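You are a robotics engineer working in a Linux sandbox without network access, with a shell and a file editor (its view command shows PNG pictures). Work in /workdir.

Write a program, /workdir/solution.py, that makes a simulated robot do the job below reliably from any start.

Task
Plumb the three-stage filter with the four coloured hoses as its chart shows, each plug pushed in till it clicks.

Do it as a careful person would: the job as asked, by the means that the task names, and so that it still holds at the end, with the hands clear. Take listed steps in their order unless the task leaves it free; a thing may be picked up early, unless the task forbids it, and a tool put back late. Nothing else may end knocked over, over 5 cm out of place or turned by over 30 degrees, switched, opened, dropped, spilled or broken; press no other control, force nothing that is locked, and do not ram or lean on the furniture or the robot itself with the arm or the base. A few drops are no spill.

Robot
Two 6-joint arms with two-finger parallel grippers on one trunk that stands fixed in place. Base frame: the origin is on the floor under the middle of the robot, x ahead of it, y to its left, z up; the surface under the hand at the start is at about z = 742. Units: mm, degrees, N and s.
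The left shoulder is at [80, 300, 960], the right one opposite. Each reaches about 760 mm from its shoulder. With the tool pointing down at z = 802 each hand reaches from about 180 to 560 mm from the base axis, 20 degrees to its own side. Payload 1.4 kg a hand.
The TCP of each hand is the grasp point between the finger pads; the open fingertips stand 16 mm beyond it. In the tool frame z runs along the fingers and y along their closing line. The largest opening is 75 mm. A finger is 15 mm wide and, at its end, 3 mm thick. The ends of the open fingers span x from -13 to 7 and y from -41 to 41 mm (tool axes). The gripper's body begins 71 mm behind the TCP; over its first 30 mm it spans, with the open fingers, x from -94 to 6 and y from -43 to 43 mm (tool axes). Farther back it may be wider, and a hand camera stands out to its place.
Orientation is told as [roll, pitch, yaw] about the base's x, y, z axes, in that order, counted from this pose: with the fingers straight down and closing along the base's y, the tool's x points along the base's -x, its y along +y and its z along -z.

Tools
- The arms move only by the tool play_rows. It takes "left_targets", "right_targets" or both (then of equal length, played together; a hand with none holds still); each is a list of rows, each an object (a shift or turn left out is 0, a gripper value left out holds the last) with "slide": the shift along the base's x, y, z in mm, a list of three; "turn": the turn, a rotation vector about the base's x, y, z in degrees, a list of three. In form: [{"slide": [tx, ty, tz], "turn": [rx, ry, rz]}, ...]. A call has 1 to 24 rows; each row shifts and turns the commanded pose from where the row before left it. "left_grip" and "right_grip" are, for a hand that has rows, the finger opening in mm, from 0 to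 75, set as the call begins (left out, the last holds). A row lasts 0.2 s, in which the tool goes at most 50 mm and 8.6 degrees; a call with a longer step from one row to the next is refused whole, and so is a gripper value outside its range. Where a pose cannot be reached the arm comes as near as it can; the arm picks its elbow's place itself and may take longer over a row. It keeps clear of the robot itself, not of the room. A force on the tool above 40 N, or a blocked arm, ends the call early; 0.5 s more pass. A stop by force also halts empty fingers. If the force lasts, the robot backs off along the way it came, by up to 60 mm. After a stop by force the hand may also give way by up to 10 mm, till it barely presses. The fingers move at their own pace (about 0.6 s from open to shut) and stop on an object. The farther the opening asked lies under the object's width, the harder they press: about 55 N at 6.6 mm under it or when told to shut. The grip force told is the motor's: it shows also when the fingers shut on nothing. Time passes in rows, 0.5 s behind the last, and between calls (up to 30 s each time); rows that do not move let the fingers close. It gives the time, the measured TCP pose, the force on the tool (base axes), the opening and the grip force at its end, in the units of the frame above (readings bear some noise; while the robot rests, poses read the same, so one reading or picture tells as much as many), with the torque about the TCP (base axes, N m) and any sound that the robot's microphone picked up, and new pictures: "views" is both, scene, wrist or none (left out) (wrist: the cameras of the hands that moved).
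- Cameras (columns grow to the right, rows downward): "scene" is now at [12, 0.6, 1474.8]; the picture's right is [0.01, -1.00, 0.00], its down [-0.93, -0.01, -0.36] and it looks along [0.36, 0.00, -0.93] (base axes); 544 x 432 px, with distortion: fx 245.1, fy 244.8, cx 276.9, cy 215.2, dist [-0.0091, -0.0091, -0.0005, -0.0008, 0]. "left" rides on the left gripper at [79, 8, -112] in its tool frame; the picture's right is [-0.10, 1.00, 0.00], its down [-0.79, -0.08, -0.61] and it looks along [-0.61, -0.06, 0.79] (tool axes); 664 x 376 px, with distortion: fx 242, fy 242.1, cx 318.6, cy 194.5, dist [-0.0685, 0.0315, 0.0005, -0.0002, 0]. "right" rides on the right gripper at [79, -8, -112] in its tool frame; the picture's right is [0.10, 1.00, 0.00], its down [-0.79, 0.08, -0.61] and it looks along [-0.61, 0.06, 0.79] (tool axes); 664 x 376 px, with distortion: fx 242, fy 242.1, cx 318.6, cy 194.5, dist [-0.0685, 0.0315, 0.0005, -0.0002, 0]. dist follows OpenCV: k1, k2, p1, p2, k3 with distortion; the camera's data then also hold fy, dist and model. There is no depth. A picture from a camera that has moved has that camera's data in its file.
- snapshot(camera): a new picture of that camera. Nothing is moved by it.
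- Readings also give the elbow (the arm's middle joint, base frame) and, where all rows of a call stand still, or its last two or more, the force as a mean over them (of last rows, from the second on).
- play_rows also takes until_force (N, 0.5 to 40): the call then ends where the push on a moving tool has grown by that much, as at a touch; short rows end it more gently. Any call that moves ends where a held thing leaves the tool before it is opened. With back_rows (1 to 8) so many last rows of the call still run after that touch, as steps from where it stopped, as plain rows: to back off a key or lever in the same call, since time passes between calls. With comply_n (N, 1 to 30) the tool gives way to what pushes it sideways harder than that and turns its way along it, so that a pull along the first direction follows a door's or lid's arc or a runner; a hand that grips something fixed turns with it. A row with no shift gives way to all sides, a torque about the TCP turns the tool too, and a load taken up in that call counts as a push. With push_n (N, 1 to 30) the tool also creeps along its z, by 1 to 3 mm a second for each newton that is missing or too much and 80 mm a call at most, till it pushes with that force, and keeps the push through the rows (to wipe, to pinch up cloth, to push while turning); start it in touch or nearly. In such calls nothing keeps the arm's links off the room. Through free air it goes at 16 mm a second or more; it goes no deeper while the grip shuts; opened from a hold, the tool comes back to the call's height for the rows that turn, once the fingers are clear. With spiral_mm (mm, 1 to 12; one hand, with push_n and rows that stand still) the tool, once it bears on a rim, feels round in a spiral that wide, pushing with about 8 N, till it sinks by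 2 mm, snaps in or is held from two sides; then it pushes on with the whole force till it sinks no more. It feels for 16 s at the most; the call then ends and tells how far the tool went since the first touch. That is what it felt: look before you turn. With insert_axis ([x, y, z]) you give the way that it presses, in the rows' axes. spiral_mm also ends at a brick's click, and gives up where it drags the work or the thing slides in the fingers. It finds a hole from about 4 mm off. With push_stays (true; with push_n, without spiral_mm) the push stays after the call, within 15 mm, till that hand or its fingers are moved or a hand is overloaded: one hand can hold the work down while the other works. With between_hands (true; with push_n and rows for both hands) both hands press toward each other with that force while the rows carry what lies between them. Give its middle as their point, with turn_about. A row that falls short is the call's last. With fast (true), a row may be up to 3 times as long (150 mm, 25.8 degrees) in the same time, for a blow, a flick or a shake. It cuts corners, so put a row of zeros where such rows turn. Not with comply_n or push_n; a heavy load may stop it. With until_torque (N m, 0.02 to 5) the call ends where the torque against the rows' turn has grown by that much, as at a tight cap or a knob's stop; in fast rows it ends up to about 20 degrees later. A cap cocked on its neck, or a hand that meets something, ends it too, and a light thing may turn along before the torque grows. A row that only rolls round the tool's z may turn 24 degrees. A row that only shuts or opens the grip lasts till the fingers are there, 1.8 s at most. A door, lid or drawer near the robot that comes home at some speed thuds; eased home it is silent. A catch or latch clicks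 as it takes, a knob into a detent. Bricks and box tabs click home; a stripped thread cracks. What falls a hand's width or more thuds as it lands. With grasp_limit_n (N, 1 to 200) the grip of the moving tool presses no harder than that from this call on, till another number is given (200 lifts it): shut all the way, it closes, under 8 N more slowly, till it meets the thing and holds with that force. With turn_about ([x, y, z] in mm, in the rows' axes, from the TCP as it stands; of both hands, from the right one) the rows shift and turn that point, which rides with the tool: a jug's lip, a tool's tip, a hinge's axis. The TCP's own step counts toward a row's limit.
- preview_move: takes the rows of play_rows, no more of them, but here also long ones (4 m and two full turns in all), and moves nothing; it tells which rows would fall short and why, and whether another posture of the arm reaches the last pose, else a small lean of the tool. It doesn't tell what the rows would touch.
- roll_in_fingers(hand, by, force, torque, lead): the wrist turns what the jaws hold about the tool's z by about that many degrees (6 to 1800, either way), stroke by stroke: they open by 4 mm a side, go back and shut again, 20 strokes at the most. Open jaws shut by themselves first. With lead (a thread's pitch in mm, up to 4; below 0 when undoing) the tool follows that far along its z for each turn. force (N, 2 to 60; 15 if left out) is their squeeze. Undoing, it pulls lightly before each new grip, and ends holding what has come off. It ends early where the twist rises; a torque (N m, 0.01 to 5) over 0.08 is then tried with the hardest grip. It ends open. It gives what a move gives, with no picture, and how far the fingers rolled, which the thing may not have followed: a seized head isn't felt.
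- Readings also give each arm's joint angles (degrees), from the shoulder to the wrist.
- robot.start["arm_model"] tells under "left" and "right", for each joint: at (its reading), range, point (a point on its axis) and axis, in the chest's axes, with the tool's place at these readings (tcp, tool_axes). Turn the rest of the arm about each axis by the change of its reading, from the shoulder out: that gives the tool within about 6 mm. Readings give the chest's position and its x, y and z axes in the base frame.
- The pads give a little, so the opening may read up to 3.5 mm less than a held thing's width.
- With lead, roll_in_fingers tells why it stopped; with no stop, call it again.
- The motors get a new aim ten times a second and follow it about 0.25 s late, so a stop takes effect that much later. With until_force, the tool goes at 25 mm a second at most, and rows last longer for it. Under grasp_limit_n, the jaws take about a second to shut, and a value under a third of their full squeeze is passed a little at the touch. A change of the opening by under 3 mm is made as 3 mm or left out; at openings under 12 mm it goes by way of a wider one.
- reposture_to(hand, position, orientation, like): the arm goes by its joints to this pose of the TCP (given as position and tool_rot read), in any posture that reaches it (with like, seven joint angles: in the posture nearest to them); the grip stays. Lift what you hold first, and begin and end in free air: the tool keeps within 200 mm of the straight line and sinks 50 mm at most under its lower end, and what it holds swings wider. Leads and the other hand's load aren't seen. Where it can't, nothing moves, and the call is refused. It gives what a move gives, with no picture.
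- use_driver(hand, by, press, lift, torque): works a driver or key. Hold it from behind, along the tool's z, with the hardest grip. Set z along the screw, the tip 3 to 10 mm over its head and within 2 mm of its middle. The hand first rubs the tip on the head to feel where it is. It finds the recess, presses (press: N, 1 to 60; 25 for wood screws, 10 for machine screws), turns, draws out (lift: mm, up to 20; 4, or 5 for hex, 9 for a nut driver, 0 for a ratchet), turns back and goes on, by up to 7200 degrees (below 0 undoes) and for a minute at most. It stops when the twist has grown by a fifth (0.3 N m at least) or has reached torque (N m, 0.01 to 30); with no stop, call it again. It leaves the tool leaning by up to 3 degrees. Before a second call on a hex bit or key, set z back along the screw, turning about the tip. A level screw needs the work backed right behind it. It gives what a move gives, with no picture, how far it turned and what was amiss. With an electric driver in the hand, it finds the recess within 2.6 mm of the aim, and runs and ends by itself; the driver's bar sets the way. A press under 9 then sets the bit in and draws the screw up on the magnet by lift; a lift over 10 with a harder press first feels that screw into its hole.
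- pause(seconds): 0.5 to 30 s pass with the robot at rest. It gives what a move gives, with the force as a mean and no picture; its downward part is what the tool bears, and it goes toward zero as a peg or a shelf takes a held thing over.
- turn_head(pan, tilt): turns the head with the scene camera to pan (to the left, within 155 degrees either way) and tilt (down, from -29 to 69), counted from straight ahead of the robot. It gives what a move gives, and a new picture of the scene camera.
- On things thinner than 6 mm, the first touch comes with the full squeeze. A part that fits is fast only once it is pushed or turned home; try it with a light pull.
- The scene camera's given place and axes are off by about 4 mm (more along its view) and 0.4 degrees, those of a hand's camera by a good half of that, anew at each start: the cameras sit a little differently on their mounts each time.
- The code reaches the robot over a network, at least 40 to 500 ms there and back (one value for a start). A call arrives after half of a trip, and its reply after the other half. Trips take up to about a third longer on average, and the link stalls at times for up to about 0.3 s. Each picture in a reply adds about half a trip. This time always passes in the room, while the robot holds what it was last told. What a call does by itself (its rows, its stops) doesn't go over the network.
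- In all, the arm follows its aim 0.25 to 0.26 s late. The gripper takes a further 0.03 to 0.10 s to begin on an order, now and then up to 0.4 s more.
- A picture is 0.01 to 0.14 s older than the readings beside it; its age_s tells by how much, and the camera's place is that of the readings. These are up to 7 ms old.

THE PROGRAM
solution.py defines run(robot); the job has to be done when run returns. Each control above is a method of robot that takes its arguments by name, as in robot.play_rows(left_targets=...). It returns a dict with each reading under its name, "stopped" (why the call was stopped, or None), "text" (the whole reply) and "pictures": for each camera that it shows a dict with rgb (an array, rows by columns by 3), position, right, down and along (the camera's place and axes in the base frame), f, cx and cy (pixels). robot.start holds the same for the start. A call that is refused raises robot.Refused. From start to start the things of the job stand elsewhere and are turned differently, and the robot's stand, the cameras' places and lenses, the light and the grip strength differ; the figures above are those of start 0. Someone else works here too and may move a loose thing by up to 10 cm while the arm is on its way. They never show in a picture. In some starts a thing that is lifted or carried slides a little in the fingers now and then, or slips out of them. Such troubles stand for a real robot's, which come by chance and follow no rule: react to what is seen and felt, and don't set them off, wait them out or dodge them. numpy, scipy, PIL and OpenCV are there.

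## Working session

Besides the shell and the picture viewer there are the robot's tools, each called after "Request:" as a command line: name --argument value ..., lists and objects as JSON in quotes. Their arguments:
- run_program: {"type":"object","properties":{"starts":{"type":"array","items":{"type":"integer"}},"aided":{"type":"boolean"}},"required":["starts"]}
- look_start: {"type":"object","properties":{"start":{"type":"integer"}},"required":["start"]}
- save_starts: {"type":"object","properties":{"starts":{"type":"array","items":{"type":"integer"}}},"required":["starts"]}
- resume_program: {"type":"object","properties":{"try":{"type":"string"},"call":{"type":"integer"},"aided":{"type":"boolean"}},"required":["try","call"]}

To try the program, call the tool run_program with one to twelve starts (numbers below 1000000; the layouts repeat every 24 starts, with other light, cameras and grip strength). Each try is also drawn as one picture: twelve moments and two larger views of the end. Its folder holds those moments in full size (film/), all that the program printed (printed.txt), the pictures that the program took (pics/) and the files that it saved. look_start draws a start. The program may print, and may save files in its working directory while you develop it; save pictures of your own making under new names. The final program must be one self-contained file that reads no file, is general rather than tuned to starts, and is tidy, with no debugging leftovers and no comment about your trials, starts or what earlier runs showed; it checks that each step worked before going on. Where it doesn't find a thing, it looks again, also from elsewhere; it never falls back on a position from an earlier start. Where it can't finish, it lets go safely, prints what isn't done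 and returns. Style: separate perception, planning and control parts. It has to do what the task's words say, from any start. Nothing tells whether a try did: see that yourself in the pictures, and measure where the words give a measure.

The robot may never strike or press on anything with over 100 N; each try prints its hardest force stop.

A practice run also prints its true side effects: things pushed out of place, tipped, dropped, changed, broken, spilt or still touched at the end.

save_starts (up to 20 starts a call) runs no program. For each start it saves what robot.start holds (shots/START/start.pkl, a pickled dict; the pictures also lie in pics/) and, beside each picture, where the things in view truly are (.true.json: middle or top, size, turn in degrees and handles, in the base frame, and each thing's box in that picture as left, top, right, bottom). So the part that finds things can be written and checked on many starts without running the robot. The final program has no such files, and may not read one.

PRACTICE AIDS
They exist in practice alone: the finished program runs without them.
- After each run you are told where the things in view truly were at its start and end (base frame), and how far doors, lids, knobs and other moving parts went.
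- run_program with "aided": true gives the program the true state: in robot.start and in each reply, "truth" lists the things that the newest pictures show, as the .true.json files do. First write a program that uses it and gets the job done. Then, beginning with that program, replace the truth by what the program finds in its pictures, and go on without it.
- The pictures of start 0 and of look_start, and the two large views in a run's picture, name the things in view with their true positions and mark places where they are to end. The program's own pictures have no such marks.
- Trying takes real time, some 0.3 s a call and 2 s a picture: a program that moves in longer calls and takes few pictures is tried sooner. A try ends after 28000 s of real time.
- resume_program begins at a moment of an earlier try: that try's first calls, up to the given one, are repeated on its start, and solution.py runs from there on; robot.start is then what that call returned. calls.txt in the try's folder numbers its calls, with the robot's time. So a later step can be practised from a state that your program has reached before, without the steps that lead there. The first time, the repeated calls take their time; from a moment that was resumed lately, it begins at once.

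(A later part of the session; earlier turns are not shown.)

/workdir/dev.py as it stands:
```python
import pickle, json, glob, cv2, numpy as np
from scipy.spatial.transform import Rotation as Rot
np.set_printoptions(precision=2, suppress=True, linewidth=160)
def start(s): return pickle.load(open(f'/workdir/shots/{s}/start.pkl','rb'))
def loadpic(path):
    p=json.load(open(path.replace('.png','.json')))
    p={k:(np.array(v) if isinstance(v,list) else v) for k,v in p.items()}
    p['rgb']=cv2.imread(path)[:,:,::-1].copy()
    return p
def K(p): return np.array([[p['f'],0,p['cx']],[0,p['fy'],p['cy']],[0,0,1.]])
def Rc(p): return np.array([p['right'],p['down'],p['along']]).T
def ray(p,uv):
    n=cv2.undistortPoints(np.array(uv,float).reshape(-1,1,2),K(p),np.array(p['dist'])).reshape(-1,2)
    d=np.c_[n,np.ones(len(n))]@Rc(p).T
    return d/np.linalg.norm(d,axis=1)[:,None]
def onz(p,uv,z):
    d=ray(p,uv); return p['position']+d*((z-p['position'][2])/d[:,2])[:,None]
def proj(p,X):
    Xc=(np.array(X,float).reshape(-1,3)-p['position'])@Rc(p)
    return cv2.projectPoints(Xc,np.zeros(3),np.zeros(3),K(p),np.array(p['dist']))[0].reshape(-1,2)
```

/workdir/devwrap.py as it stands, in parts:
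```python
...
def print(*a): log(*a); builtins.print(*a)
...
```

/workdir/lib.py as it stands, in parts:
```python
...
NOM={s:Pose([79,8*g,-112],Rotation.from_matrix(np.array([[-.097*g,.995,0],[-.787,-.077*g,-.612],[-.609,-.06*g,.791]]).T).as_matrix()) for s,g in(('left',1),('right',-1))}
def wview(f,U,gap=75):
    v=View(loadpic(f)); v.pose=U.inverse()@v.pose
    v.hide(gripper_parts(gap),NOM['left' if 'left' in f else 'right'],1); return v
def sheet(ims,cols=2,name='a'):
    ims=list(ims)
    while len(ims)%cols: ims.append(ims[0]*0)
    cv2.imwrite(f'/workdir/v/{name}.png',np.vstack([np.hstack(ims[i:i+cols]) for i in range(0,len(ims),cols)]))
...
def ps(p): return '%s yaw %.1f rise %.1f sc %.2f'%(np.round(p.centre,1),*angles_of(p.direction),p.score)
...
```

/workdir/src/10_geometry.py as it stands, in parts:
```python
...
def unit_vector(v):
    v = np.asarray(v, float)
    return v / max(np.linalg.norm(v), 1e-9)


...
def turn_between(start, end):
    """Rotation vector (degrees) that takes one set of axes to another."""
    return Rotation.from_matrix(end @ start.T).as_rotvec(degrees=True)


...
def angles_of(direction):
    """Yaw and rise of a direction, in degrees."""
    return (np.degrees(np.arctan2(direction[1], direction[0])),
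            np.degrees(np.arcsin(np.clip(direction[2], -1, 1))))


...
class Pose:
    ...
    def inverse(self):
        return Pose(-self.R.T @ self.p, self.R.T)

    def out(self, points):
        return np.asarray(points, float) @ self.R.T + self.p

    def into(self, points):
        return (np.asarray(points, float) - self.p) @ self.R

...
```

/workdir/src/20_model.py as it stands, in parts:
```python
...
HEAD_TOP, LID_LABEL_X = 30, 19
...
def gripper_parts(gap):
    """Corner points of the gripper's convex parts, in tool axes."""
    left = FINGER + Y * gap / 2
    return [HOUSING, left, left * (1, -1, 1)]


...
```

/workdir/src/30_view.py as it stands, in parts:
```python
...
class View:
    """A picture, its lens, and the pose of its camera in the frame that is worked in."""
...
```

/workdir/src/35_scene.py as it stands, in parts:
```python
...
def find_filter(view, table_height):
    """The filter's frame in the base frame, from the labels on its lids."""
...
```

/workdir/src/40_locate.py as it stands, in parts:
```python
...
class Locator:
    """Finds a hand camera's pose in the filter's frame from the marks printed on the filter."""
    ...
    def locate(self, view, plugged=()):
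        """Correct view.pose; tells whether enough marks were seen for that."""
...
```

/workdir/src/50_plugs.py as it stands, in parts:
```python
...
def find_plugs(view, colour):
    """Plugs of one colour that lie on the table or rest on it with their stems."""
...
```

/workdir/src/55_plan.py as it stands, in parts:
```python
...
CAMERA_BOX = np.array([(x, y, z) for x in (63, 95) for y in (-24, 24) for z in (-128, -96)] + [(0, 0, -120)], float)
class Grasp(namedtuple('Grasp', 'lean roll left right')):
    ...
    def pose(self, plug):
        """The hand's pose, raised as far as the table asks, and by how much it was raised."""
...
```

```bash
cd /workdir && cat lib.py | head -60; echo ----; cat pic.py; echo ----; cat devwrap.py; echo ----; cat sumr.sh; echo ---; cat runs/025_start2417/pics/218_left.json; sed -n 206,306p solution.py; sed -n 519,543p solution.py
```

```text
from dev import *
import time
for f in sorted(glob.glob('/workdir/src/*.py')): exec(compile(open(f).read(),f,'exec'))
NOM={s:Pose([79,8*g,-112],Rotation.from_matrix(np.array([[-.097*g,.995,0],[-.787,-.077*g,-.612],[-.609,-.06*g,.791]]).T).as_matrix()) for s,g in(('left',1),('right',-1))}
def wview(f,U,gap=75):
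    v=View(loadpic(f)); v.pose=U.inverse()@v.pose
    v.hide(gripper_parts(gap),NOM['left' if 'left' in f else 'right'],1); return v
def sheet(ims,cols=2,name='a'):
    ims=list(ims)
    while len(ims)%cols: ims.append(ims[0]*0)
    cv2.imwrite(f'/workdir/v/{name}.png',np.vstack([np.hstack(ims[i:i+cols]) for i in range(0,len(ims),cols)]))
def draw(im,v,p,col=(255,0,255),k=1):
    fr=p.frame()
    for pts in (BODY_POINTS,STEM_POINTS):
        h=cv2.convexHull(((v.project(fr.out(pts))+.5)*k-.5).astype(np.float32))
        cv2.polylines(im,[np.round(h*8).astype(np.int32)],True,col,1,cv2.LINE_AA,3)
def ps(p): return '%s yaw %.1f rise %.1f sc %.2f'%(np.round(p.centre,1),*angles_of(p.direction),p.score)
def trace(*a): print('    ',*a)
----
import sys,re,glob,os
d=sys.argv[1]
snaps=[int(l.split()[0]) for l in open(d+'/log.txt') if re.match(r'\d+ \S+ (snapshot|turn_head)',l)]
fs=sorted((f for f in glob.glob(d+'/pics/*.png') if '/000_' not in f),key=lambda f:int(os.path.basename(f).split('_')[0]))
print(*[(lambda b:str(int(b.split('_')[0]))+b.split('_')[1][0])(os.path.basename(fs[snaps.index(int(n))])) for n in sys.argv[2:]])
----

import builtins
LOG=open('log.txt','w')
def log(*a): builtins.print(*a,file=LOG,flush=True)
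def print(*a): log(*a); builtins.print(*a)
np.set_printoptions(precision=1, suppress=True, linewidth=200)
def ps(p): return '%s yaw %.1f rise %.1f sc %.2f'%(np.round(p.centre,1),*angles_of(p.direction),p.score)
def trace(*a): log('   ',*[ps(x) if isinstance(x,Plug) else round(float(x),2) if isinstance(x,(float,np.floating)) else x for x in a])
class Spy:
    colour=None
    def __init__(s,robot): s.robot=robot; s.start=robot.start; s.Refused=robot.Refused; s.n=0; s.last=None
    def __getattr__(s,name):
        def call(**k):
            r=getattr(s.robot,name)(**k); s.n+=1; s.last=r
            side='left' if 'left_targets' in k or k.get('camera')=='left' else 'right'
            if name=='play_rows':
                g=lambda n:r[side+'_'+n]
                log(s.n,r['t'],side[0],len(k[side+'_targets']),g('position'),g('tool_rot'),'F',g('force'),'gap',g('finger_gap'),g('finger_force'),r['stopped'] or '',r.get('heard') or '', ' '.join('SHORT '+l[:150] for l in r['text'].split('\n') if 'short' in l))
            else:
                log(s.n,r.get('t'),name,k.get('camera',''),[(t['centre'],t['yaw'],t['tilt']) for t in r.get('truth',[]) if t['name']==f'{Spy.colour} hose plug'] or '',r.get('heard') or '')
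            return r
        return call
def resumed(robot,s):
    import pickle
    st=pickle.load(open(f'/workdir/shots/{s}/start.pkl','rb')); now=robot.start
    robot=Spy(robot); robot.start=st
    A={s:Arm(robot,s) for s in('left','right')}
    U=find_filter(View(st['pictures']['scene']),742)
    for a in A.values(): a.frame=U; a.note(now)
    return robot,A
----
#!/bin/bash
for d in "$@"; do echo "== $d"; grep -nE "INSERTED|PRESSED|Trying|press |grasp |stopped|depths|Not done|Error|thud|short" $d/log.txt | sed -E 's/Grasp\(lean=//; s/roll=|left=|right=//g; s/ +/ /g' | cut -c1-170; done
---
{"position": [315.8, 78.7, 934.4], "right": [-0.6541, 0.7212, -0.228], "down": [0.4158, 0.5946, 0.6882], "along": [0.6319, 0.3553, -0.6889], "f": 242.0, "cx": 318.6, "cy": 194.5, "fy": 242.1, "dist": [-0.0685, 0.0315, 0.0005, -0.0002, 0], "model": "radial", "age_s": 0.128}# ---------------------------------------------------------------- perception: pictures


def white_balanced(rgb):
    """The picture with the cast taken out that its grey parts show."""
    image = rgb.astype(np.float32)
    some = image[::4, ::4].reshape(-1, 3)
    usable = (some.min(axis=1) > 35) & (some.max(axis=1) < 235) & (some.min(axis=1) > 0.6 * some.max(axis=1))
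    if usable.sum() > 200:
        image /= np.median(some[usable] / some[usable].mean(axis=1, keepdims=True), axis=0)
    return image


class View:
    """A picture, its lens, and the pose of its camera in the frame that is worked in."""

    def __init__(self, picture, pose=None):
        self.rgb = np.ascontiguousarray(picture['rgb'])
        self.height, self.width = self.rgb.shape[:2]
        self.focal = np.array([picture['f'], picture.get('fy', picture['f'])], float)
        self.middle = np.array([picture['cx'], picture['cy']], float)
        self.dist = np.array(picture.get('dist', np.zeros(5)), float)
        axes = np.array([picture['right'], picture['down'], picture['along']], float).T
        self.pose = pose or Pose(picture['position'], Rotation.from_matrix(axes).as_matrix())
        self.hidden = np.zeros((self.height, self.width), bool)
        self.located = False
        self.balanced = white_balanced(self.rgb)
        red, green, blue = np.moveaxis(self.balanced, 2, 0)
        self.chroma = (red - (green + blue) / 2, (green - blue) * 0.866)
        self.white = self.balanced.min(axis=2)
        self.purities = {}

    def strength(self, colour):
        """How much of this colour each pixel holds, in grey levels."""
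        c, s = np.cos(np.radians(HUES[colour])), np.sin(np.radians(HUES[colour]))
        along = self.chroma[0] * c + self.chroma[1] * s
        aside = np.abs(self.chroma[1] * c - self.chroma[0] * s)
        return np.maximum(along - 1.5 * np.maximum(aside - 0.2 * np.abs(along), 0), 0).astype(np.float32)

    def purity(self, colour, floor=6):
        """The part of each pixel's brightness that is of this colour; dark pixels count as floor brighter."""
        if (colour, floor) not in self.purities:
            strength = cv2.GaussianBlur(self.strength(colour), (0, 0), 0.6)
            level = cv2.GaussianBlur(self.balanced.max(axis=2), (0, 0), 0.6)
            self.purities[colour, floor] = strength / (level + floor)
        return self.purities[colour, floor]

    def share(self, colour):
        """How surely each pixel is of this colour (0 to 1), whatever the shade."""
        return np.clip((self.purity(colour, 15) - 0.16) / 0.2, 0, 1)

    def project(self, points, pose=None):
        q = (pose or self.pose).into(points)
        n = np.clip(q[..., :2] / np.maximum(q[..., 2:], 1.0), -2.5, 2.5)
        x, y = n[..., 0], n[..., 1]
        k1, k2, p1, p2, k3 = self.dist
        r2 = x * x + y * y
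        radial = 1 + r2 * (k1 + r2 * (k2 + r2 * k3))
        bent = np.stack([x * radial + 2 * p1 * x * y + p2 * (r2 + 2 * x * x),
                         y * radial + p1 * (r2 + 2 * y * y) + 2 * p2 * x * y], axis=-1)
        return bent * self.focal + self.middle

    def rays(self, pixels):
        lens = np.array([[self.focal[0], 0, self.middle[0]], [0, self.focal[1], self.middle[1]], [0, 0, 1]])
        n = cv2.undistortPoints(np.asarray(pixels, float).reshape(-1, 1, 2), lens, self.dist).reshape(-1, 2)
        d = np.c_[n, np.ones(len(n))] @ self.pose.R.T
        return d / np.linalg.norm(d, axis=1, keepdims=True)

    def at_height(self, pixels, z):
        d = self.rays(pixels)
        return self.pose.p + d * ((z - self.pose.p[2]) / np.minimum(d[:, 2:], -1e-3))

    def inside(self, pixels, border=1):
        return ((pixels >= border) & (pixels <= (self.width - 1 - border, self.height - 1 - border))).all(axis=-1)

    def hide(self, parts, pose, grow=0):
        """Mark the pixels that convex parts cover, as seen from this pose."""
        cover = np.zeros(self.hidden.shape, np.uint8)
        for corners in parts:
            hull = cv2.convexHull(np.round(self.project(corners, pose)).astype(np.int32))
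            cv2.fillConvexPoly(cover, hull, 1)
        self.hidden |= cv2.dilate(cover, np.ones((2 * grow + 1,) * 2, np.uint8)) > 0


def sample(image, pixels):
    """Bilinear values of an image at an array of pixel places."""
    flat = np.asarray(pixels, np.float32).reshape(-1, 2)
    count = len(flat)
    flat = np.pad(flat, ((0, -count % 1000), (0, 0))).reshape(-1, 1000, 2)
    values = cv2.remap(image, flat, None, cv2.INTER_LINEAR, borderMode=cv2.BORDER_REPLICATE)
    return values.reshape((-1,) + image.shape[2:])[:count].reshape(pixels.shape[:-1] + image.shape[2:])


def summit(scores, row, column):
    """The place of a peak in a score map, to a part of a pixel, as (column, row)."""
    place = np.array([column, row], float)
    for axis, line in enumerate((scores[row, column - 1:column + 2], scores[row - 1:row + 2, column])):
        if len(line) == 3 and line[0] - 2 * line[1] + line[2] < -1e-9:
            place[axis] += np.clip(0.5 * (line[0] - line[2]) / (line[0] - 2 * line[1] + line[2]), -0.5, 0.5)
    return place

    def locate(self, view, plugged=()):
        """Correct view.pose; tells whether enough marks were seen for that."""
        prior, pad = view.pose, 2 * self.PAD
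        grey = view.rgb.min(axis=2).astype(np.float32)
        grey = np.pad(cv2.GaussianBlur(grey, (0, 0), 0.5), pad, mode='edge')
        blocked = np.pad(view.hidden, pad, constant_values=True)
        worth = lambda good: sum(s - 0.45 for _, _, s in good)
        pose, good = self.settle(view, grey, blocked, prior, prior, plugged)
        if worth(good) < 2.2:
            found = self.matches(view, grey, blocked, prior, 48, plugged)
            tried = []
            for _, start, chosen in self.agreeing(view, found, prior) if found else ():
                if len(chosen) < 2 or len(tried) == 3 or worth(good) >= 2.2:
                    break
                if any(np.linalg.norm(turn_between(start.R, t.R)) < 1.5 for t in tried):
                    continue
                tried.append(start)
                other = self.settle(view, grey, blocked, self.solve(view, chosen, start, prior, 3)[0], prior, plugged)
                if worth(other[1]) > worth(good):
                    pose, good = other
        if len(good) < 4 or worth(good) < 1.1:
            return False
        view.pose, view.located = pose, True
        return True
```

```bash
cd /workdir && cat > t39.py <<'E'
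from lib import *
np.set_printoptions(precision=1,suppress=True,linewidth=200)
L=Locator()
def frame_of(d):
    for f in sorted(glob.glob(d+'/pics/*_scene.png'))[1:4]:
        U=find_filter(View(loadpic(f)),742)
        if U: return U
def gap_to_filter(P):
    # distance of points to the filter's block x>0,|y|<215,z<30
    dx=np.maximum(-P[:,0],0); dy=np.maximum(np.abs(P[:,1])-215,0); dz=np.maximum(P[:,2]-HEAD_TOP,0)
    return np.sqrt(dx**2+dy**2+dz**2)
for d,ns,col,plugged in (('runs/024_start2410',(372,376,378,380,387,391),'yellow',(3,4,5,6,7)),('runs/025_start2417',(212,216,218,220,228,232),'green',(5,6,7))):
    U=frame_of(d); print(d,U.p,angles_of(U.R[:,0]))
    for n in ns:
        f=f'{d}/pics/{n:03d}_left.png'
        v=wview(f,U,75 if n in(372,387,212,228) else 38); read=v.pose
        ok=L.locate(v,plugged)
        T=v.pose@NOM['left'].inverse(); R=read@NOM['left'].inverse()
        pl=find_plugs(v,col)
        print(n,ok,'true',T.p,'read',R.p,'twist',turn_between(R.R,T.R),'z',np.round(T.R[:,2],2),'x',np.round(T.R[:,0],2),[ps(p) for p in pl[:1]])
        for name,part in zip(('housing','fl','fr','cam'),gripper_parts(38)+[CAMERA_BOX]):
            pts=np.array([a+t*(b-a) for a,b in itertools.combinations(part,2) for t in np.linspace(0,1,9)])
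            P=T.out(pts); g=gap_to_filter(P); k=g.argmin()
            print('     ',name,'gap %.1f'%g[k],'tool',pts[k],'at',P[k])
E
python t39.py
```

```text
runs/024_start2410 [479.3   6.5 869.5] (np.float64(0.0885626239496986), np.float64(0.0))Traceback (most recent call last):
  File "/workdir/t39.py", line 17, in <module>
    ok=L.locate(v,plugged)
  File "/workdir/src/40_locate.py", line 139, in locate
    Spy.marks = good
    ^^^
NameError: name 'Spy' is not defined
```

```bash
cd /workdir && sed -i 's/^L=Locator()/class Spy: pass\nimport lib; lib.Spy=Spy\nL=Locator()/' t39.py && python t39.py
```

```text
runs/024_start2410 [479.3   6.5 869.5] (np.float64(0.0885626239496986), np.float64(0.0))
372 True true [-144.4  117.7   61. ] read [-139.5  123.7   60.9] twist [-1.7 -1.   1. ] z [ 0.3  0.  -0.9] x [-0.9 -0.  -0.3] ['[ -64.9  127.3 -114.8] yaw 37.7 rise -23.6 sc 1.10']
      housing gap 145.1 tool [-94. -43. -64.] at [-76.3  77.5 153.4]
      fl gap 125.7 tool [-30.8  19.   -4. ] at [-117.4  137.6   75. ]
      fr gap 124.6 tool [-30.8 -26.8  -4. ] at [-116.    91.9   75.4]
      cam gap 234.3 tool [   0.    0. -120.] at [-184.9  117.6  174. ]
376 True true [-67.7 116.  -44.4] read [-65.9 122.6 -50.5] twist [-1.5 -1.4  1.1] z [ 0.4 -0.1 -0.9] x [-0.6 -0.8 -0.2] ['[ -65.5  126.7 -114.6] yaw 37.8 rise -23.6 sc 0.90']
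      housing gap 17.7 tool [-94. -43. -64.] at [ -4.1 164.3  47.2]
      fl gap 52.9 tool [-84.  19. -64.] at [-52.9 196.8  24.6]
      fr gap 15.3 tool [-75.1 -38.6 -54. ] at [-15.1 152.1  32.9]
      cam gap 118.9 tool [   0.    0. -120.] at [-113.2  124.9   66.3]
378 True true [-65.1 116.3 -46.8] read [-64.5 123.4 -57.2] twist [-1.7 -2.   1.2] z [ 0.4 -0.1 -0.9] x [-0.6 -0.8 -0.2] ['[ -65.6  126.6 -114.6] yaw 37.9 rise -23.6 sc 0.83']
      housing gap 17.6 tool [-94. -43. -64.] at [ -4.4 164.   47.1]
      fl gap 52.6 tool [-84.  19. -64.] at [-52.6 196.5  23.4]
      fr gap 15.0 tool [-75.1 -38.6 -54. ] at [-14.8 151.9  32.3]
      cam gap 118.4 tool [   0.    0. -120.] at [-113.8  123.9   62.6]
380 True true [-65.6 117.2 -47.3] read [-64.  123.8 -51.9] twist [-1.5 -1.2  1. ] z [ 0.4 -0.  -0.9] x [-0.6 -0.8 -0.2] ['[ -65.1  127.  -115.1] yaw 37.9 rise -23.0 sc 0.88']
      housing gap 17.6 tool [-94. -43. -64.] at [ -4.7 163.8  47. ]
      fl gap 53.3 tool [-84.  19. -64.] at [-53.3 196.3  24.1]
      fr gap 15.3 tool [-75.1 -38.6 -54. ] at [-15.1 151.8  32.1]
      cam gap 118.2 tool [   0.    0. -120.] at [-113.7  122.6   62.5]
387 True true [-147.2  128.4   52.3] read [-143.9  132.6   51.7] twist [-1.4 -0.9  1. ] z [ 0.3 -0.  -0.9] x [-0.9  0.  -0.3] ['[ -64.8  128.5 -114.6] yaw 37.7 rise -23.4 sc 1.10']
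      housing gap 136.0 tool [-94.  43. -64.] at [-77.1 171.  142. ]
      fl gap 123.3 tool [-39.6  29.1 -14. ] at [-113.6  157.3   77.7]
      fr gap 123.4 tool [-39.6 -19.  -14. ] at [-113.8  109.2   77.7]
      cam gap 229.1 tool [   0.    0. -120.] at [-183.9  128.5  166.5]
391 True true [-69.5 118.2 -65.9] read [-71.4 123.  -70.5] twist [-1.7 -1.1 -0.2] z [ 0.3 -0.1 -0.9] x [-0.7 -0.7 -0.2] ['[ -62.6  128.1 -114.2] yaw 36.7 rise -24.2 sc 0.70']
      housing gap 0.3 tool [-94. -43. -64.] at [ -0.3 163.9  23. ]
      fl gap 48.5 tool [-84.  19. -64.] at [-48.5 198.3   2.3]
      fr gap 8.2 tool [-84. -41. -64.] at [ -8.2 157.9  20.7]
      cam gap 111.2 tool [   0.    0. -120.] at [-110.   129.    46.6]
runs/025_start2417 [468.9 106.7 869.5] (np.float64(-0.7335967963660864), np.float64(0.0))
212 True true [-145.1   16.6   61.2] read [-132.8   10.8   65.7] twist [ 3.   0.5 -0.5] z [ 0.3 -0.  -0.9] x [-0.9 -0.  -0.3] ['[ -77.3   32.5 -115.2] yaw 44.1 rise -26.4 sc 1.10']
      housing gap 144.6 tool [-94.  43. -64.] at [-77.4  60.6 152.1]
      fl gap 125.7 tool [-30.8  26.8  -4. ] at [-117.4   43.5   74.8]
      fr gap 125.8 tool [-30.8 -19.   -4. ] at [-117.4   -2.2   75.3]
      cam gap 234.4 tool [   0.    0. -120.] at [-184.5   17.6  174.6]
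216 True true [-74.3  14.8 -43.3] read [-64.   17.1 -41.5] twist [ 2.7  0.8 -0.4] z [ 0.3  0.  -1. ] x [-0.6 -0.8 -0.2] ['[ -77.9   31.6 -113.8] yaw 44.1 rise -31.8 sc 0.71']
      housing gap 15.3 tool [-94. -43. -64.] at [-2.6 57.6 45.1]
      fl gap 54.6 tool [-84.  19. -64.] at [-54.6  89.8  30.9]
      fr gap 14.7 tool [-75.1 -38.6 -54. ] at [-14.6  46.2  30.9]
      cam gap 115.4 tool [   0.    0. -120.] at [-107.5   11.9   72. ]
218 True true [-80.   13.8 -36.9] read [-68.9  16.2 -33.5] twist [ 2.7  0.9 -0.4] z [ 0.2 -0.  -1. ] x [-0.7 -0.8 -0.1] ['[ -77.3   32.3 -115.4] yaw 44.6 rise -26.7 sc 0.87']
      housing gap 15.8 tool [-94. -43. -64.] at [-2.7 58.6 45.6]
      fl gap 54.3 tool [-84.  19. -64.] at [-54.3  91.8  32.1]
      fr gap 16.0 tool [-75.1 -38.6 -54. ] at [-15.8  46.9  32.7]
      cam gap 118.6 tool [   0.    0. -120.] at [-107.7   18.1   79.8]
220 True true [-75.8  14.8 -41.9] read [-64.7  18.1 -40.6] twist [ 2.7  0.7 -0.4] z [ 0.3 -0.  -1. ] x [-0.6 -0.8 -0.2] ['[ -77.3   32.2 -115.9] yaw 44.8 rise -24.4 sc 0.81']
      housing gap 15.7 tool [-94. -43. -64.] at [-3.1 58.1 45.4]
      fl gap 54.1 tool [-84.  19. -64.] at [-54.1  91.4  30. ]
      fr gap 15.5 tool [-75.1 -38.6 -54. ] at [-15.4  46.6  31.5]
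      cam gap 117.7 tool [   0.    0. -120.] at [-109.4   16.4   73.2]
228 True true [-148.1   44.4   55.9] read [-135.9   38.3   59.8] twist [ 2.8  0.6 -0.2] z [ 0.3 -0.  -0.9] x [-0.9 -0.  -0.3] ['[ -77.5   32.6 -115.1] yaw 44.1 rise -26.9 sc 1.09']
      housing gap 139.3 tool [-94.  43. -64.] at [-78.1  87.7 145.4]
      fl gap 125.6 tool [-39.6  19.  -14. ] at [-114.6   63.5   81.3]
      fr gap 125.5 tool [-39.6 -29.1 -14. ] at [-114.5   15.4   81.4]
      cam gap 231.8 tool [   0.    0. -120.] at [-184.6   44.6  170.2]
232 True true [-83.9  13.4 -69.1] read [-73.6  15.9 -66.2] twist [ 2.6  1.1 -0.5] z [ 0.2 -0.  -1. ] x [-0.7 -0.8 -0.1] ['[ -77.1   32.1 -116.7] yaw 45.6 rise -20.9 sc 0.58']
      housing gap 3.6 tool [-94. -43. -64.] at [-3.6 56.  11.7]
      fl gap 55.7 tool [-84.  19. -64.] at [-55.7  89.4   1.2]
      fr gap 11.5 tool [-84. -41. -64.] at [-11.5  49.8  10.1]
      cam gap 108.6 tool [   0.    0. -120.] at [-107.    14.    48.6]
```

```bash
cd /workdir && cat > solution.py <<'E'
def show(tag,r):
    print(tag,r.get('t'),r['left_position'],r['left_tool_rot'],'F',r['left_force'],'M',r['left_moment'],'gap',r['left_finger_gap'],'J',r['left_joint angles'],'el',r['left_elbow'],r.get('stopped'),r.get('heard'))
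def run(robot):
    show('start',robot.start); print(robot.start['text'])
    robot.snapshot(camera='scene'); robot.snapshot(camera='left')
    for k in range(14):
        r=robot.play_rows(left_targets=[{'slide':[0,0,-2]}]*2+[{}]*2)
        show(k,r)
        if 'short' in r['text'] or r['stopped']: print(r['text'])
        if k in (4,8): robot.snapshot(camera='left')
        if r['stopped']: break
    robot.snapshot(camera='scene'); robot.snapshot(camera='left')
E
sed -n 322,331p runs/024_start2410/calls.txt
```

```text
322 638.3 s play_rows
323 639.7 s play_rows
324 641.3 s play_rows
325 643.5 s play_rows
326 643.9 s snapshot
327 647.2 s play_rows
328 649.0 s play_rows
329 650.7 s play_rows
330 651.1 s snapshot
331 653.3 s play_rows
```

Request:
resume_program --try "024_start2410" --call 328

```text
start 2410: the program ran to its end; ended at 677 s after 20 calls; force stops 1, the hardest at 42 N; side effects: none; picture: runs/026_start2410/film.png
truly, at the start (base frame, mm): red hose middle [267.0, -44.0, 746.0]; red hose plug middle [368.0, -30.0, 749.0], turned 81.0 degrees; red hose plug middle [356.0, -89.0, 749.0], turned 81.0 degrees; yellow hose middle [289.0, 161.0, 746.0]; yellow hose plug middle [379.0, 207.0, 749.0], turned 99.0 degrees; yellow hose plug middle [389.0, 148.0, 749.0], turned 99.0 degrees; green hose middle [262.0, -186.0, 746.0]; green hose plug middle [356.0, -149.0, 749.0], turned 94.0 degrees; green hose plug middle [361.0, -208.0, 749.0], turned 94.0 degrees; blue hose middle [267.0, 36.0, 746.0]; blue hose plug middle [362.0, 69.0, 749.0], turned 91.0 degrees; blue hose plug middle [366.0, 9.0, 749.0], turned 91.0 degrees; scaled disc middle [365.0, -375.0, 750.0], turned -90.0 degrees; spray guard middle [425.0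, -505.0, 872.0], turned -90.0 degrees; black disc middle [425.0, -505.0, 868.0], turned -90.0 degrees; short divider middle [615.0, 513.0, 771.0], turned 0.0 degrees
truly, at the end (base frame, mm): red hose middle [278.0, 383.0, 744.0]; red hose plug middle [378.0, 411.0, 748.0], turned 88.0 degrees; red hose plug middle [369.0, 331.0, 748.0], turned 78.0 degrees; yellow hose middle [356.0, 52.0, 821.0]; yellow hose plug middle [410.0, 137.0, 754.0], turned 142.0 degrees; yellow hose plug middle [466.0, 32.0, 869.0], turned 90.0 degrees; green hose middle [370.0, -44.0, 859.0]; green hose plug middle [466.0, -12.0, 870.0], turned 90.0 degrees; green hose plug middle [466.0, -73.0, 869.0], turned 90.0 degrees; blue hose middle [370.0, -148.0, 859.0]; blue hose plug middle [466.0, -117.0, 869.0], turned 90.0 degrees; blue hose plug middle [466.0, -180.0, 870.0], turned 90.0 degrees; knurled nut middle [425.0, -505.0, 890.0], turned -90.0 degrees; spray guard middle [425.0, -505.0, 872.0], turned -90.0 degrees; black disc middle [425.0, -505.0, 868.0], turned -90.0 degrees; scrap tray middle [335.0, -650.0, 756.0], turned -90.0 degrees
ap 31.6 J [21.6, 22.3, 0.0, 118.7, 17.8, 94.4, 68.2] el [171.9, 256.0, 1204.1] None None
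7 664.8 [417.0, 129.4, 818.8] [-18.7, -12.1, 49.6] F [-12.4, 3.1, 15.9] M [0.49, -2.1, 0.75] gap 31.6 J [21.7, 22.3, 0.0, 119.0, 17.1, 94.9, 68.3] el [171.9, 256.0, 1204.1] None None
8 666.7 [417.7, 129.6, 818.0] [-18.8, -12.5, 49.7] F [-15.4, 3.8, 18.5] M [0.47, -2.37, 0.89] gap 31.3 J [21.8, 22.3, 0.0, 119.2, 16.6, 95.3, 68.4] el [172.0, 255.2, 1203.9] None None
9 669.1 [418.1, 129.5, 817.6] [-18.9, -12.6, 49.7] F [-18.9, 4.0, 20.5] M [0.59, -2.77, 1.04] gap 31.3 J [21.8, 22.4, 0.0, 119.2, 16.4, 95.3, 68.4] el [172.0, 255.2, 1203.9] None None
10 670.9 [418.2, 129.8, 816.7] [-18.9, -12.8, 49.8] F [-20.8, 4.4, 22.7] M [0.68, -3.09, 1.11] gap 31.3 J [21.8, 22.5, 0.0, 119.3, 16.1, 95.5, 68.4] el [172.0, 255.2, 1203.9] None None
11 672.6 [418.4, 130.3, 812.6] [-18.9, -13.0, 49.9] F [-22.9, 5.0, 24.5] M [0.73, -3.59, 1.29] gap 30.9 J [21.9, 23.0, 0.0, 119.8, 15.2, 95.9, 68.5] el [174.0, 254.0, 1203.1] None None
12 674.3 [419.2, 130.6, 811.5] [-19.0, -13.8, 50.1] F [-24.5, 4.7, 27.1] M [0.75, -3.69, 1.31] gap 30.9 J [22.2, 23.0, 0.0, 120.1, 14.4, 96.6, 68.7] el [174.0, 253.1, 1203.0] None None
13 675.7 [420.2, 131.6, 816.3] [-19.2, -14.8, 50.7] F [-1.9, -0.8, 2.5] M [0.14, -0.2, 0.09] gap 32.3 J [22.5, 22.1, 0.0, 120.2, 14.8, 97.8, 69.0] el [170.1, 254.1, 1205.0] stopped in row 3 (left hand): the force on the tool passed its limit at 42 N (the readings are from after the stop); the commanded pose is now the measured one None
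t: 675.7
left_position: [420.2, 131.6, 816.3]
left_tool_rot: [-19.2, -14.8, 50.7]
left_force: [-1.9, -0.8, 2.5]
left_moment: [0.14, -0.2, 0.09]
left_finger_gap: 32.3
left_finger_force: 0.1
left_joint angles: [22.5, 22.1, 0.0, 120.2, 14.8, 97.8, 69.0]
left_elbow: [170.1, 254.1, 1205.0]
right_position: [253.6, -518.3, 984.4]
right_tool_rot: [-0.9, -23.5, -43.6]
right_force: [0.7, 0.5, -1.2]
right_moment: [0.0, 0.05, 0.0]
right_finger_gap: 75.1
right_finger_force: 0.0
right_joint angles: [-48.3, -7.9, 0.0, 111.5, 52.9, 89.0, -4.3]
right_elbow: [49.1, -288.1, 1221.0]
left joints allow a turn about the tool's z of: [190.0, -40.0]
chest position: [-0.0, -0.1, 959.9]
chest axes: [[1.0, 0.0, 0.0001], [0.0, 1.0, 0.0], [-0.0001, 0.0, 1.0]]
head pan, tilt: [-11.9, 56.7]
stops so far: 1, the hardest at 42 N
stopped in row 3 (left hand): the force on the tool passed its limit at 42 N (the readings are from after the stop); the commanded pose is now the measured one
```

```bash
cd /workdir && cp solution.py keep/probe_knock.py && cp keep/final_02.py solution.py && md5sum solution.py && ls runs/026_start2410 runs/026_start2410/pics && grep -E "^(start|[0-9]+) " runs/026_start2410/printed.txt | cut -c1-140
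```

```text
87ad633d3d3d9fc989132122481a30fd  solution.py
runs/026_start2410:
calls.txt
film
film.png
pics
printed.txt
solution.py

runs/026_start2410/pics:
378_scene.json
378_scene.png
379_left.json
379_left.png
385_left.json
385_left.png
390_left.json
390_left.png
396_scene.json
396_scene.png
397_left.json
397_left.png
start 649.0 [411.1, 128.7, 826.3] [-17.2, -9.9, 48.5] F [0.2, -0.1, 1.8] M [0.08, 0.08, 0.0] gap 32.3 J [21.3, 21.7, 0.0, 117.1, 21.6, 93.0,
0 651.9 [412.0, 127.9, 823.4] [-17.4, -9.9, 48.6] F [-1.1, 1.4, 2.1] M [-0.02, -0.14, 0.02] gap 32.0 J [21.4, 22.2, 0.0, 117.4, 20.7, 93.0, 
1 653.7 [412.3, 127.8, 823.1] [-17.5, -10.0, 48.6] F [-2.6, 1.2, 4.8] M [0.07, -0.5, 0.17] gap 32.0 J [21.4, 22.2, 0.0, 117.5, 20.5, 93.0, 6
2 655.5 [413.0, 127.8, 822.5] [-17.8, -10.3, 48.7] F [-5.3, 2.3, 6.3] M [0.21, -0.9, 0.29] gap 32.0 J [21.4, 22.2, 0.0, 117.7, 19.9, 93.2, 6
3 657.3 [413.5, 127.9, 822.0] [-17.9, -10.5, 48.8] F [-6.0, 1.3, 8.5] M [0.28, -1.17, 0.4] gap 32.0 J [21.4, 22.2, 0.0, 117.9, 19.5, 93.4, 6
4 659.1 [414.4, 128.7, 820.9] [-18.0, -11.0, 49.0] F [-7.6, 2.3, 10.4] M [0.28, -1.36, 0.49] gap 32.0 J [21.5, 22.2, 0.0, 118.2, 19.0, 93.9,
5 661.4 [415.6, 129.1, 819.9] [-18.3, -11.5, 49.3] F [-9.8, 2.2, 12.6] M [0.32, -1.57, 0.51] gap 31.6 J [21.6, 22.2, 0.0, 118.6, 18.1, 94.3,
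6 663.1 [416.1, 129.1, 819.5] [-18.5, -11.6, 49.4] F [-12.5, 2.3, 14.0] M [0.41, -1.93, 0.71] gap 31.6 J [21.6, 22.3, 0.0, 118.7, 17.8, 94.4
7 664.8 [417.0, 129.4, 818.8] [-18.7, -12.1, 49.6] F [-12.4, 3.1, 15.9] M [0.49, -2.1, 0.75] gap 31.6 J [21.7, 22.3, 0.0, 119.0, 17.1, 94.9,
8 666.7 [417.7, 129.6, 818.0] [-18.8, -12.5, 49.7] F [-15.4, 3.8, 18.5] M [0.47, -2.37, 0.89] gap 31.3 J [21.8, 22.3, 0.0, 119.2, 16.6, 95.3
9 669.1 [418.1, 129.5, 817.6] [-18.9, -12.6, 49.7] F [-18.9, 4.0, 20.5] M [0.59, -2.77, 1.04] gap 31.3 J [21.8, 22.4, 0.0, 119.2, 16.4, 95.3
10 670.9 [418.2, 129.8, 816.7] [-18.9, -12.8, 49.8] F [-20.8, 4.4, 22.7] M [0.68, -3.09, 1.11] gap 31.3 J [21.8, 22.5, 0.0, 119.3, 16.1, 95.
11 672.6 [418.4, 130.3, 812.6] [-18.9, -13.0, 49.9] F [-22.9, 5.0, 24.5] M [0.73, -3.59, 1.29] gap 30.9 J [21.9, 23.0, 0.0, 119.8, 15.2, 95.
12 674.3 [419.2, 130.6, 811.5] [-19.0, -13.8, 50.1] F [-24.5, 4.7, 27.1] M [0.75, -3.69, 1.31] gap 30.9 J [22.2, 23.0, 0.0, 120.1, 14.4, 96.
13 675.7 [420.2, 131.6, 816.3] [-19.2, -14.8, 50.7] F [-1.9, -0.8, 2.5] M [0.14, -0.2, 0.09] gap 32.3 J [22.5, 22.1, 0.0, 120.2, 14.8, 97.8,
```

```bash
cd /workdir && cat > t40.py <<'E'
from lib import *
class Spy: pass
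import lib; lib.Spy=Spy
np.set_printoptions(precision=1,suppress=True,linewidth=200)
L=Locator()
d='runs/026_start2410'
U=find_filter(View(loadpic('runs/024_start2410/pics/004_scene.png')),742); print(U.p)
ims=[]
for n,F,M in ((385,(-7.6,2.3,10.4),(.28,-1.36,.49)),(390,(-15.4,3.8,18.5),(.47,-2.37,.89))):
    v=wview(f'{d}/pics/{n}_left.png',U,32); read=v.pose
    ok=L.locate(v,(3,4,5,6,7)); T=v.pose@NOM['left'].inverse(); R=read@NOM['left'].inverse()
    F=np.array(F);M=np.array(M)*1000
    r=np.cross(F,M)/(F@F); u=unit_vector(F)
    print(n,ok,T.p,R.p)
    for t in range(-20,60,10):
        p=R.p+r+t*u
        print('   ',t,'tool',R.into(p),'filter',T.out(R.into(p)))
    print(' force in tool axes',u@R.R*10)
    for y in (140,145,150,155,160,165,170,175): print('   edge',y,T.into((0,y,30)))
a=cv2.imread(d+'/pics/396_scene.png'); b=cv2.imread(d+'/pics/378_scene.png')
sheet([cv2.resize(x[90:250,150:350],None,fx=3.3,fy=3.3,interpolation=cv2.INTER_CUBIC) for x in (b,a)])
E
python t40.py
```

```text
[479.3   6.5 869.5]
385 True [-66.1 116.5 -42.4] [-64.4 122.2 -48.2]
    -20 tool [-98.9 -57.2  -4.7] filter [ 33.1 154.9  -0.5]
    -10 tool [-97.9 -54.5 -14.3] filter [ 27.1 156.8   7.3]
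    0 tool [-97.  -51.8 -23.9] filter [ 21.  158.6  15. ]
    10 tool [-96.1 -49.1 -33.4] filter [ 15.  160.4  22.8]
    20 tool [-95.2 -46.4 -43. ] filter [  9.  162.3  30.6]
    30 tool [-94.3 -43.7 -52.6] filter [  3.  164.1  38.4]
    40 tool [-93.3 -41.  -62.2] filter [ -3.  165.9  46.1]
    50 tool [-92.4 -38.3 -71.8] filter [ -9.  167.8  53.9]
 force in tool axes [ 0.9  2.7 -9.6]
   edge 140 [-72.5 -54.4 -44. ]
   edge 145 [-76.3 -51.2 -44.4]
   edge 150 [-80.1 -48.  -44.8]
   edge 155 [-83.9 -44.7 -45.3]
   edge 160 [-87.7 -41.5 -45.7]
   edge 165 [-91.5 -38.3 -46.1]
   edge 170 [-95.3 -35.  -46.5]
   edge 175 [-99.1 -31.8 -46.9]
390 True [-63.3 116.8 -44.8] [-61.4 123.2 -51.2]
    -20 tool [-93.4 -52.8  -6.8] filter [ 27.1 154.2  -0.4]
    -10 tool [-92.2 -49.9 -16.3] filter [ 20.6 155.9   7. ]
    0 tool [-91.  -47.  -25.8] filter [ 14.1 157.5  14.4]
    10 tool [-89.9 -44.1 -35.3] filter [  7.6 159.1  21.8]
    20 tool [-88.7 -41.2 -44.8] filter [  1.  160.8  29.2]
    30 tool [-87.5 -38.3 -54.3] filter [ -5.5 162.4  36.6]
    40 tool [-86.3 -35.4 -63.8] filter [-12. 164.  44.]
    50 tool [-85.1 -32.5 -73.2] filter [-18.5 165.7  51.4]
 force in tool axes [ 1.2  2.9 -9.5]
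   edge 140 [-72.4 -54.2 -44.4]
   edge 145 [-76.2 -50.9 -44.8]
   edge 150 [-80.  -47.7 -45.1]
   edge 155 [-83.8 -44.5 -45.5]
   edge 160 [-87.6 -41.2 -45.8]
   edge 165 [-91.4 -38.  -46.2]
   edge 170 [-95.2 -34.8 -46.5]
   edge 175 [-99.  -31.6 -46.9]
```

View /workdir/v/a.png

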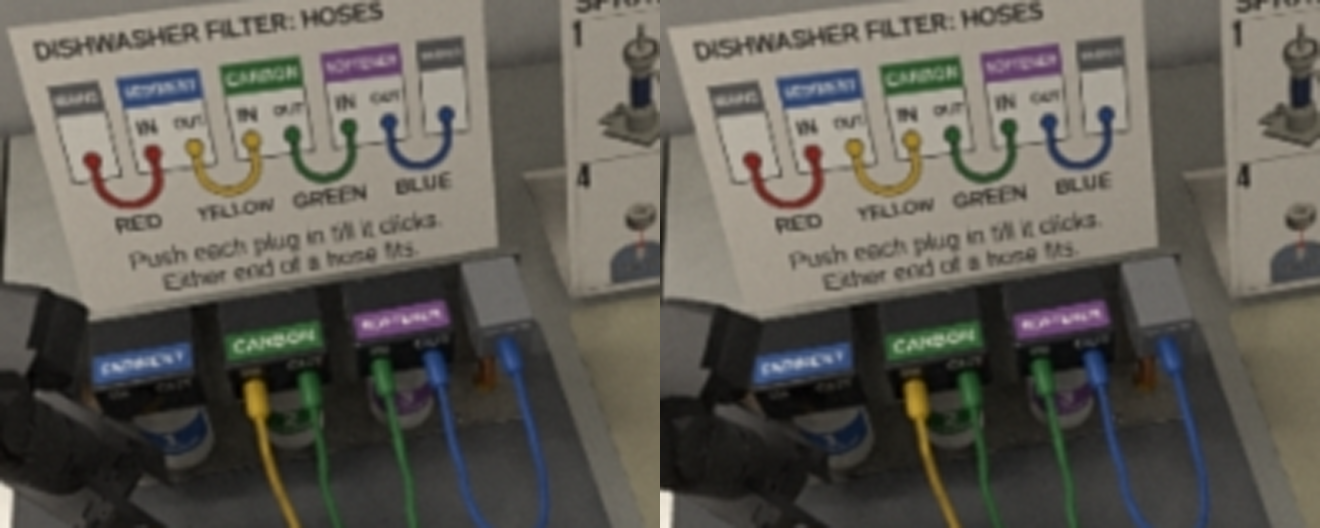

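```bash
cd /workdir && grep -n "trace(" src/*.py | cut -c1-220; ls runs/*/log.txt | wc -l; grep -h "grasp " runs/02[0-2]*/log.txt | head -8; grep -h "grasp " runs/*/log.txt | wc -l; ls runs | sed 's/_.*//' | uniq -c | tr '\n' ' '; diff -rq src keep/src_07
```

```text
src/55_plan.py:59:            trace('plan', cost, [tuple(s) for s in steps])
src/70_hand.py:32:        trace('look', view.located, len(Spy.marks), self.arm.shift, self.arm.twist)
src/70_hand.py:70:            trace('survey', *[p.carried(self.arm.frame) for p in plugs])
src/70_hand.py:86:        trace('hover', *[p.carried(self.arm.frame) for p in found])
src/70_hand.py:93:            trace('both', both.carried(self.arm.frame))
src/70_hand.py:110:            trace('off', arm.pose.p - pose.p, raised)
src/70_hand.py:116:        trace('down', arm.pose.p - pose.p, short)
src/70_hand.py:144:        trace('held', self.held.at(TIP), self.held.direction * 100, aside, self.held.carried(self.arm.frame @ self.arm.pose), 'tip', self.tip())
src/70_hand.py:199:        trace('touch', tip, slide)
src/70_hand.py:237:                trace('press', force, push.advance, self.arm.heard)
src/80_job.py:44:                trace('study', self.frame.p, self.chart, self.parking)
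src/80_job.py:76:        trace('places', {c: np.round([*p, *bends[c]]).tolist() for c, p in places.items()})
src/80_job.py:92:        trace('crossings', [(c.upper, c.lower, np.round(c.place[:2]).tolist()) for c in found])
src/80_job.py:111:            trace('room', room)
src/80_job.py:121:                trace('grasp', cost, side, plug, grasp)
src/80_job.py:158:        trace('unhook', upper, pivot, *way)
src/80_job.py:198:        trace('INSERTED', port, self.plugged[port])
src/80_job.py:219:        trace('INSERTED', port, self.plugged[port])
src/80_job.py:234:        trace('PRESSED', port, self.plugged[port])
src/80_job.py:249:        trace('depths', {port: np.round(d, 1).tolist() for port, d in depths.items()})
43
    grasp 7.72 left [ -97.2  -12.5 -118.4] yaw 3.8 rise 1.3 sc 1.10 Grasp(lean=10, roll=0, left=19.0, right=19.0)
    grasp 0.0 right [ -52.7 -198.9 -118.9] yaw -35.0 rise 2.2 sc 1.06 Grasp(lean=35, roll=0, left=19.0, right=19.0)
    grasp 0.0 left [ -75.2  113.8 -117.2] yaw -25.3 rise 4.1 sc 1.10 Grasp(lean=35, roll=0, left=19.0, right=19.0)
    grasp 0.6 left [-113.7  127.6 -118. ] yaw 82.3 rise 3.3 sc 1.10 Grasp(lean=28, roll=0, left=19.0, right=19.0)
    grasp 2.0 left [ -75.   128.  -114.5] yaw 43.6 rise -25.7 sc 1.10 Grasp(lean=35, roll=20, left=13.0, right=19.0)
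    grasp 0.0 left [ -83.2  293.  -119.4] yaw -23.6 rise -1.0 sc 1.04 Grasp(lean=35, roll=0, left=19.0, right=19.0)
    grasp 0.32 left [ -93.1  248.3 -114.7] yaw 51.9 rise -26.9 sc 0.91 Grasp(lean=35, roll=0, left=19.0, right=19.0)
    grasp 3.33 left [ -63.   -16.9 -119.5] yaw -3.7 rise 0.5 sc 1.10 Grasp(lean=35, roll=-10, left=19.0, right=16.0)
434
      1 002       1 003       1 004       1 005       1 006       1 007       1 008       1 009       1 010       1 011       1 012       1 013       4 014       8 015       6 016       6 017      10 018       6 019       1 020       8 021       6 022      12 023      12 024      12 025       1 026 
```

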